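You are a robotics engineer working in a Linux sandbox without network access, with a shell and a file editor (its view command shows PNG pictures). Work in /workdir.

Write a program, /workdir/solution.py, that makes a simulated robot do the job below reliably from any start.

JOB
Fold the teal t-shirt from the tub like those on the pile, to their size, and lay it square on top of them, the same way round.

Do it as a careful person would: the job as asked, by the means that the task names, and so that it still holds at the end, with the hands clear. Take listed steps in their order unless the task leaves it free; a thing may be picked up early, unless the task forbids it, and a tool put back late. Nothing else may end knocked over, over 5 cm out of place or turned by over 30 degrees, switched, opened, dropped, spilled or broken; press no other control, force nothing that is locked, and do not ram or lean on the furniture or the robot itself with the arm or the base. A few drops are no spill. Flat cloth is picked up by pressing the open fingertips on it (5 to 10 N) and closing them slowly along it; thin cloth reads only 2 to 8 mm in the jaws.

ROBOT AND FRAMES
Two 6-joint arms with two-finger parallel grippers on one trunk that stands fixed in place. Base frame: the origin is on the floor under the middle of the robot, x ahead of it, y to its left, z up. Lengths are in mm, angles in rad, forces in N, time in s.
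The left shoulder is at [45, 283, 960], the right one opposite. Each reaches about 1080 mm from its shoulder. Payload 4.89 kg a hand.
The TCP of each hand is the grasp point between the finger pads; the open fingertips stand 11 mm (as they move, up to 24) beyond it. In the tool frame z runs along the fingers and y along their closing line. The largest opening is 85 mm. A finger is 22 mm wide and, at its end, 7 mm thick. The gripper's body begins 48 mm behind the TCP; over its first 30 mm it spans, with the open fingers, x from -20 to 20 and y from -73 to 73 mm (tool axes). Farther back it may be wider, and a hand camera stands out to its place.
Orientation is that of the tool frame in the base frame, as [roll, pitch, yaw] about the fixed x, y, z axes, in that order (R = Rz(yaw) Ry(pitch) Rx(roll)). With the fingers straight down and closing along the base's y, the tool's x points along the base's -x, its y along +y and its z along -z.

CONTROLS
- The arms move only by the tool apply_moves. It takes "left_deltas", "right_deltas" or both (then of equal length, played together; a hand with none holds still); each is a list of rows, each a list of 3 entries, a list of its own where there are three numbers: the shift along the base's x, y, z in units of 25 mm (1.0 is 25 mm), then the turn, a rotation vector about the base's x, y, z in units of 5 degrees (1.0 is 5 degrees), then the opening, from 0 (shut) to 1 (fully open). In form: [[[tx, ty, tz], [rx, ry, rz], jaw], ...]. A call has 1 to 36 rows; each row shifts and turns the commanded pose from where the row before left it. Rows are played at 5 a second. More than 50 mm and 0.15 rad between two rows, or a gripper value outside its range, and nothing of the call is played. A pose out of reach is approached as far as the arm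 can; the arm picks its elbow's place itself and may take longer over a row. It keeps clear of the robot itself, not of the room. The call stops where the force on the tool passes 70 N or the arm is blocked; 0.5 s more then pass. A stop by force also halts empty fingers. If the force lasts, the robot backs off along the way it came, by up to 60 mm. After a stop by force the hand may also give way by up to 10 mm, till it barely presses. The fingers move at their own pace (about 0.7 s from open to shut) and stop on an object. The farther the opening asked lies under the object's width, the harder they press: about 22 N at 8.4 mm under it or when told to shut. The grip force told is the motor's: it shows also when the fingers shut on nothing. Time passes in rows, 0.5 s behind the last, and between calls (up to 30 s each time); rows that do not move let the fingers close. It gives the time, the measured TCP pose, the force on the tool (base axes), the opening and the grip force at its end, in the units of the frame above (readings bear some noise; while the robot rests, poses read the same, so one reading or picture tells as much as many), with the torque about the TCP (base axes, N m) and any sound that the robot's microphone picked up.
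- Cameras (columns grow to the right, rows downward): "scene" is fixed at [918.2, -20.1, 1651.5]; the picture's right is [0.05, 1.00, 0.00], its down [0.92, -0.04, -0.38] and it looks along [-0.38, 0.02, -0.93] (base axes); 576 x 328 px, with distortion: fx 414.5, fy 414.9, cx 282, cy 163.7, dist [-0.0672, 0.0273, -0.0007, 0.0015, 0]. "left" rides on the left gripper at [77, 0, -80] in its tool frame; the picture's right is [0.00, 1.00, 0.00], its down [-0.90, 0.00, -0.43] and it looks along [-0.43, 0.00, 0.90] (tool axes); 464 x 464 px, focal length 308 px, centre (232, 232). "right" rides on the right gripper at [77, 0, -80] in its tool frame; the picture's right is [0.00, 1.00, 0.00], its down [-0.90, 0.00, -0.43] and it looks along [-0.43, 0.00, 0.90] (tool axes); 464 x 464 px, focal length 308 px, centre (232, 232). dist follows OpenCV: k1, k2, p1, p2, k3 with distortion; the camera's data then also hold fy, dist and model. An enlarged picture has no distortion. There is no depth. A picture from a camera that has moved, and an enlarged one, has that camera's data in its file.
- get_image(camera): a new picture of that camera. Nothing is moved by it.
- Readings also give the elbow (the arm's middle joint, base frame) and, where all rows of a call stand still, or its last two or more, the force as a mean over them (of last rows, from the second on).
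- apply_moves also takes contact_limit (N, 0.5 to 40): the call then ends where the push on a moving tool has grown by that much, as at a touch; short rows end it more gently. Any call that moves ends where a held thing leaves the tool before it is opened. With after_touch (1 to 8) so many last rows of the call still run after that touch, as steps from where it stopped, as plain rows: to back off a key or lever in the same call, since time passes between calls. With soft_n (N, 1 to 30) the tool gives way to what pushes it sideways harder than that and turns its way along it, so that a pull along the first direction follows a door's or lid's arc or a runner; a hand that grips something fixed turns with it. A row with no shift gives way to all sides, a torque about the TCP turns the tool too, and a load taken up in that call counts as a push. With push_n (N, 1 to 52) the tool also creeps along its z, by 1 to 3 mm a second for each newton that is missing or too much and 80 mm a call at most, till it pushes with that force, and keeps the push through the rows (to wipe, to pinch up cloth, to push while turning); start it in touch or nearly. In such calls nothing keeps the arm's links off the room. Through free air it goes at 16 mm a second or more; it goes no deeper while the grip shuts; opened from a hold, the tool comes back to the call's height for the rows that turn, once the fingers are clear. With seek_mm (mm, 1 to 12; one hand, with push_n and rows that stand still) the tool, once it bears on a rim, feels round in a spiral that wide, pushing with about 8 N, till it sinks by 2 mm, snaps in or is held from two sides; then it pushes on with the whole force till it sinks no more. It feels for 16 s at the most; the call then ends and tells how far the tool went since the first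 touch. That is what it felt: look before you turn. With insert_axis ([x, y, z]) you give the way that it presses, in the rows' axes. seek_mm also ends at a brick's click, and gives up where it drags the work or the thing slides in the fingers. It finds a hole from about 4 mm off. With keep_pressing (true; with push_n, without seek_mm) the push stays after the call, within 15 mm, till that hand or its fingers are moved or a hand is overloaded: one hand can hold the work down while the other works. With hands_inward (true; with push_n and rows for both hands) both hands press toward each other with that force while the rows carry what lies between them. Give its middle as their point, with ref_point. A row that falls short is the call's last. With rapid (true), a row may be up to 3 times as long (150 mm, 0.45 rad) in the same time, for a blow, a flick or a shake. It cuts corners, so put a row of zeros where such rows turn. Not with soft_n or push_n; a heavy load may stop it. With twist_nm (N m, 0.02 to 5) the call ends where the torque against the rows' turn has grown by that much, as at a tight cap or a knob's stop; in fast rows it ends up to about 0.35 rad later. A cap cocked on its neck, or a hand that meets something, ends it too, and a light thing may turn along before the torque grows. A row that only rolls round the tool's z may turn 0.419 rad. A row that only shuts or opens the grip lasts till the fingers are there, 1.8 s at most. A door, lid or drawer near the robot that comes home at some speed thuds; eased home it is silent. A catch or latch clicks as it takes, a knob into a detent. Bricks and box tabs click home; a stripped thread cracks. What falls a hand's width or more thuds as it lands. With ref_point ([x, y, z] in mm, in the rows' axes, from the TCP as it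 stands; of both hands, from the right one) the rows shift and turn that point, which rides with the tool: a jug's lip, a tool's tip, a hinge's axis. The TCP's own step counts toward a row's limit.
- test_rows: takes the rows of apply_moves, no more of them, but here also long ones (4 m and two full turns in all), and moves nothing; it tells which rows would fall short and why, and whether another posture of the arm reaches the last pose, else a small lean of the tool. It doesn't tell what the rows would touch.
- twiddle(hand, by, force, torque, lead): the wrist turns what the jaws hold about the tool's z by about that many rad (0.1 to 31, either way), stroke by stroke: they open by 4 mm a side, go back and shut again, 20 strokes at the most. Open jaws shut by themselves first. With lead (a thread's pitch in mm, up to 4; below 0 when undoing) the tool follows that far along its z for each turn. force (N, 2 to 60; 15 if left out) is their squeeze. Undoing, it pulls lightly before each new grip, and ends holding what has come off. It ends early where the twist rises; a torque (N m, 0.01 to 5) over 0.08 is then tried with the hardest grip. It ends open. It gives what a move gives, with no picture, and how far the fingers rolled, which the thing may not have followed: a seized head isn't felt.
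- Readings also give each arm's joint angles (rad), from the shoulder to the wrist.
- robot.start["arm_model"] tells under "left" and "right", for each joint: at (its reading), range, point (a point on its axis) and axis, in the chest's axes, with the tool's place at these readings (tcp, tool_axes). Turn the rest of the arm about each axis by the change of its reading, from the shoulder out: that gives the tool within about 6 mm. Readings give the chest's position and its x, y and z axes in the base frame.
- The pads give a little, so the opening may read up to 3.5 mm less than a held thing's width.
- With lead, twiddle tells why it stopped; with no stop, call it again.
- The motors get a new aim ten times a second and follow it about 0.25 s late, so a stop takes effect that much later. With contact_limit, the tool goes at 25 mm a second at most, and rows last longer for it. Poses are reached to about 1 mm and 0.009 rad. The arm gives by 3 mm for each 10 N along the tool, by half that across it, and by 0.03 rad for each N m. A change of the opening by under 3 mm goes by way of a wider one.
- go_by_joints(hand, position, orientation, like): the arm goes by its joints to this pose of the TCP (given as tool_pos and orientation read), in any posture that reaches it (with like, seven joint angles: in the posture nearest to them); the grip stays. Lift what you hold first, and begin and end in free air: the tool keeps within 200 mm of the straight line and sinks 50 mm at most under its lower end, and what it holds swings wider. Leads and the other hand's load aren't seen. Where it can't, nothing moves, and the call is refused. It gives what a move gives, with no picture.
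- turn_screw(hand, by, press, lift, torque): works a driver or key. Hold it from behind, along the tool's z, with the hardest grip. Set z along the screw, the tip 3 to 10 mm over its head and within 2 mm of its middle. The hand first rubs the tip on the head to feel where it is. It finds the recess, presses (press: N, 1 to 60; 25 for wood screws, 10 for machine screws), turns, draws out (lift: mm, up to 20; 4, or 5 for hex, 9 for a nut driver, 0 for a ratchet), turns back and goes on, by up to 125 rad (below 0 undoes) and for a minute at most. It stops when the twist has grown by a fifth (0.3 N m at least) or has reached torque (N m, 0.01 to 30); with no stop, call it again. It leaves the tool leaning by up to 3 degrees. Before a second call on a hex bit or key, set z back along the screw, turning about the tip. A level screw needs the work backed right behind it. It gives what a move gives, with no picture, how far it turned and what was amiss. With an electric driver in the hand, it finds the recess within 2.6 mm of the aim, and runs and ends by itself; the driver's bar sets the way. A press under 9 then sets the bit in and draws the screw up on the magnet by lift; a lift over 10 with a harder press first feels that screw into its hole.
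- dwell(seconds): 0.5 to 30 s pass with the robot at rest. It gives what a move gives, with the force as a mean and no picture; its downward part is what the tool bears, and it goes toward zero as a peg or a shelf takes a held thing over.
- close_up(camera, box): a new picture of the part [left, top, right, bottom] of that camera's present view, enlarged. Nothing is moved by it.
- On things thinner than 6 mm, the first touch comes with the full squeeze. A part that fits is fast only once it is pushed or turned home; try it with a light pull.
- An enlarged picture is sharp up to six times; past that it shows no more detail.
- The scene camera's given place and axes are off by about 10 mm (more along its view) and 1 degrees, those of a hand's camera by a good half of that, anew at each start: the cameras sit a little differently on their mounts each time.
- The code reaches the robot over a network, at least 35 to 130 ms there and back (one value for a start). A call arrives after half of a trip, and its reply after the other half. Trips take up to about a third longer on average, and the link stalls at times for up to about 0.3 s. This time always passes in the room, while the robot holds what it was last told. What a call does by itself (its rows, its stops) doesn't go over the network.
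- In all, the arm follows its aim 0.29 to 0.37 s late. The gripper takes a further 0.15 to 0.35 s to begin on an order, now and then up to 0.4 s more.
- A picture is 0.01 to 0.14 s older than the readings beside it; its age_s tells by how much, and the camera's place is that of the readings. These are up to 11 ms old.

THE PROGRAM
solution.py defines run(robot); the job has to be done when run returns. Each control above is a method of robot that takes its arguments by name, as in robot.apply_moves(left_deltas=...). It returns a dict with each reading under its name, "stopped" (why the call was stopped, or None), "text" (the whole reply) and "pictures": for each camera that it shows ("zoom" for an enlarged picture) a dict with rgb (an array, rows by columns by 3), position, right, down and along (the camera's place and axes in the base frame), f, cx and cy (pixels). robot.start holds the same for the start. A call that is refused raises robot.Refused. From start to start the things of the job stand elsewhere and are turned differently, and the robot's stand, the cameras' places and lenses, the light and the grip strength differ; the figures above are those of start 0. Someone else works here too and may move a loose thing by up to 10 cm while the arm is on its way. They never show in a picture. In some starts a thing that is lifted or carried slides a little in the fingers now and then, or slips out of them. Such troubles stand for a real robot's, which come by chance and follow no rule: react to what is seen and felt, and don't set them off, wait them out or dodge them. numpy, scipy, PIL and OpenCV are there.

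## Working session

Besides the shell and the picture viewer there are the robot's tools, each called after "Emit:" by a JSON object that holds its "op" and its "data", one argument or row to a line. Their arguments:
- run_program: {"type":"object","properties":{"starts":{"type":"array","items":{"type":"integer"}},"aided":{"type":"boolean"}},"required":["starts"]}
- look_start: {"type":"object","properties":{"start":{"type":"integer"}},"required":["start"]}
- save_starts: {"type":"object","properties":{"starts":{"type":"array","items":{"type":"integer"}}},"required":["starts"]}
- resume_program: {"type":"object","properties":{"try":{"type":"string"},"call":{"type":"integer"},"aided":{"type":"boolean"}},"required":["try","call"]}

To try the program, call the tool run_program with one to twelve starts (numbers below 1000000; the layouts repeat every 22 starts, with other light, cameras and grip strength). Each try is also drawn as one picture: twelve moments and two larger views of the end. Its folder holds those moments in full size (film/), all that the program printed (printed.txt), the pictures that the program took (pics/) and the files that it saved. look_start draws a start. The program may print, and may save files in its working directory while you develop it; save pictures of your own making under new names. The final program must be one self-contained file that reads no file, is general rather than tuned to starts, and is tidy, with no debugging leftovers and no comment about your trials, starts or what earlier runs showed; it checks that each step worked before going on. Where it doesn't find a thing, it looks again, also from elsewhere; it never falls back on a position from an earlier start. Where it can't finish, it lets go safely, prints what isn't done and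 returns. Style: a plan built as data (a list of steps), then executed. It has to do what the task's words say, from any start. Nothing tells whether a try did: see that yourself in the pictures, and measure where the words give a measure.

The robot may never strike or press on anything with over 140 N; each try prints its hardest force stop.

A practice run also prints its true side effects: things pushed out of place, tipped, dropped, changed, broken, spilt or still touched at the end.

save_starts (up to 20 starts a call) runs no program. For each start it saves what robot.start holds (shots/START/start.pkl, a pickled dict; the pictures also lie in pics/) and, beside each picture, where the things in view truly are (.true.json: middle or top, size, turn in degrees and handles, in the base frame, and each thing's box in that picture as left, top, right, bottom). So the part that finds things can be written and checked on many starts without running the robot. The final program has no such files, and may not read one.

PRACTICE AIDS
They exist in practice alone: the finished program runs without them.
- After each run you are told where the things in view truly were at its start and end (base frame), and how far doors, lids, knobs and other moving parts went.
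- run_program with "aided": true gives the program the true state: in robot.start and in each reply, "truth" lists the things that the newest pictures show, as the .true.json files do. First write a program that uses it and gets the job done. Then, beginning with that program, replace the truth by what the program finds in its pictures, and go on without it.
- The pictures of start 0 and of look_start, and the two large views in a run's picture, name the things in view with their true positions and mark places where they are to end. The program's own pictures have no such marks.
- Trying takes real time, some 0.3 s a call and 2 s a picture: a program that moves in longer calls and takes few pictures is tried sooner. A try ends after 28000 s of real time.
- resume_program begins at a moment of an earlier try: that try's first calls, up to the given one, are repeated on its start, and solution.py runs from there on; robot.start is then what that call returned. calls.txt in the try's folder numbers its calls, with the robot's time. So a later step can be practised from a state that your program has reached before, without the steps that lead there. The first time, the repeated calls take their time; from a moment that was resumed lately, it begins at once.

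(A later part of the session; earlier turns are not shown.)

View /workdir/pics/m1.png

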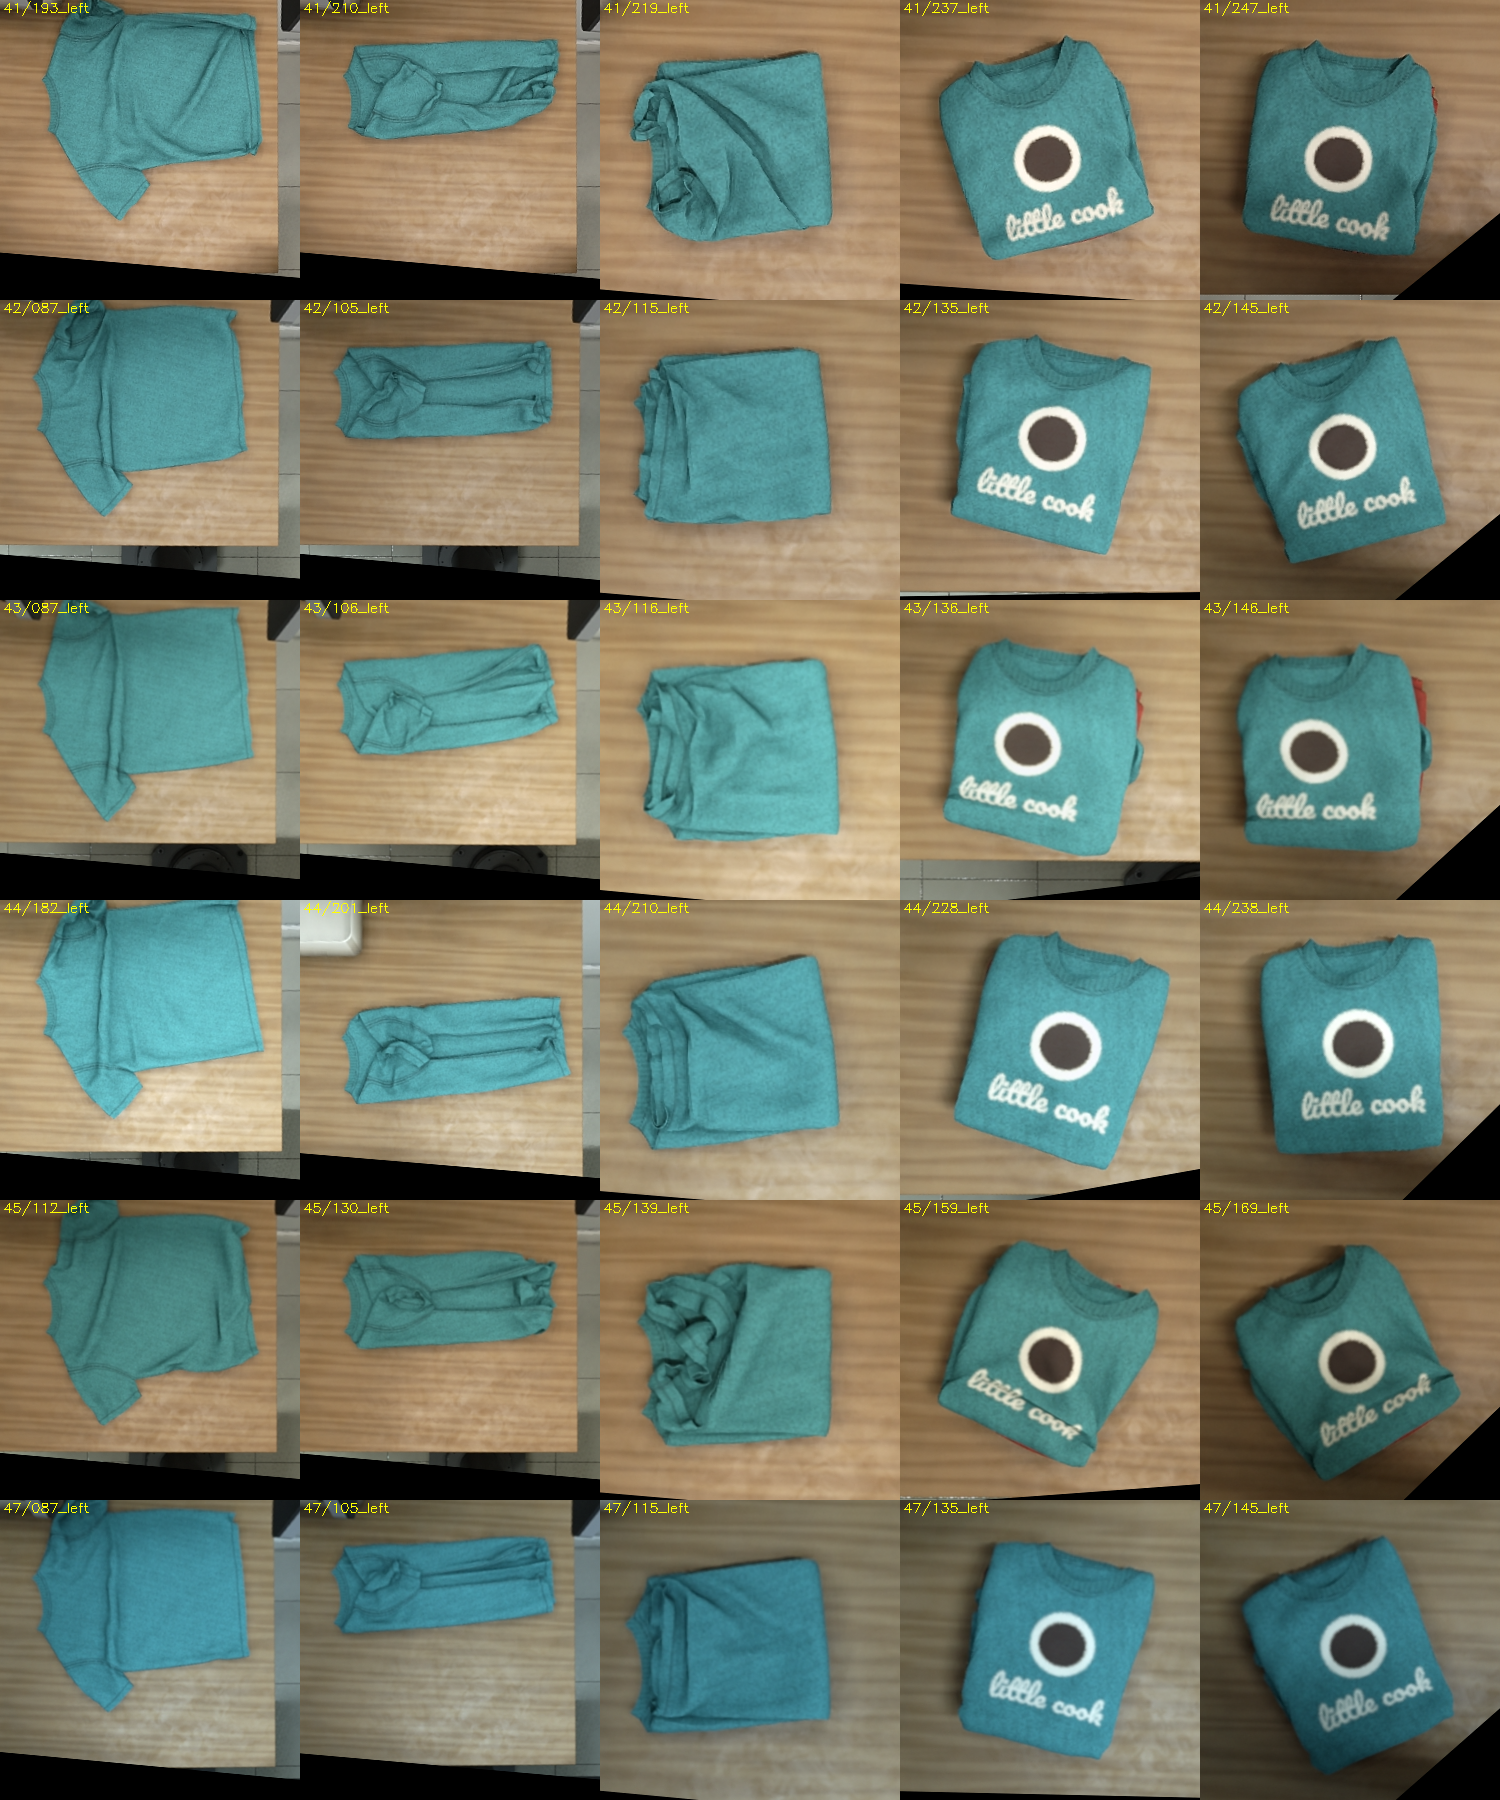

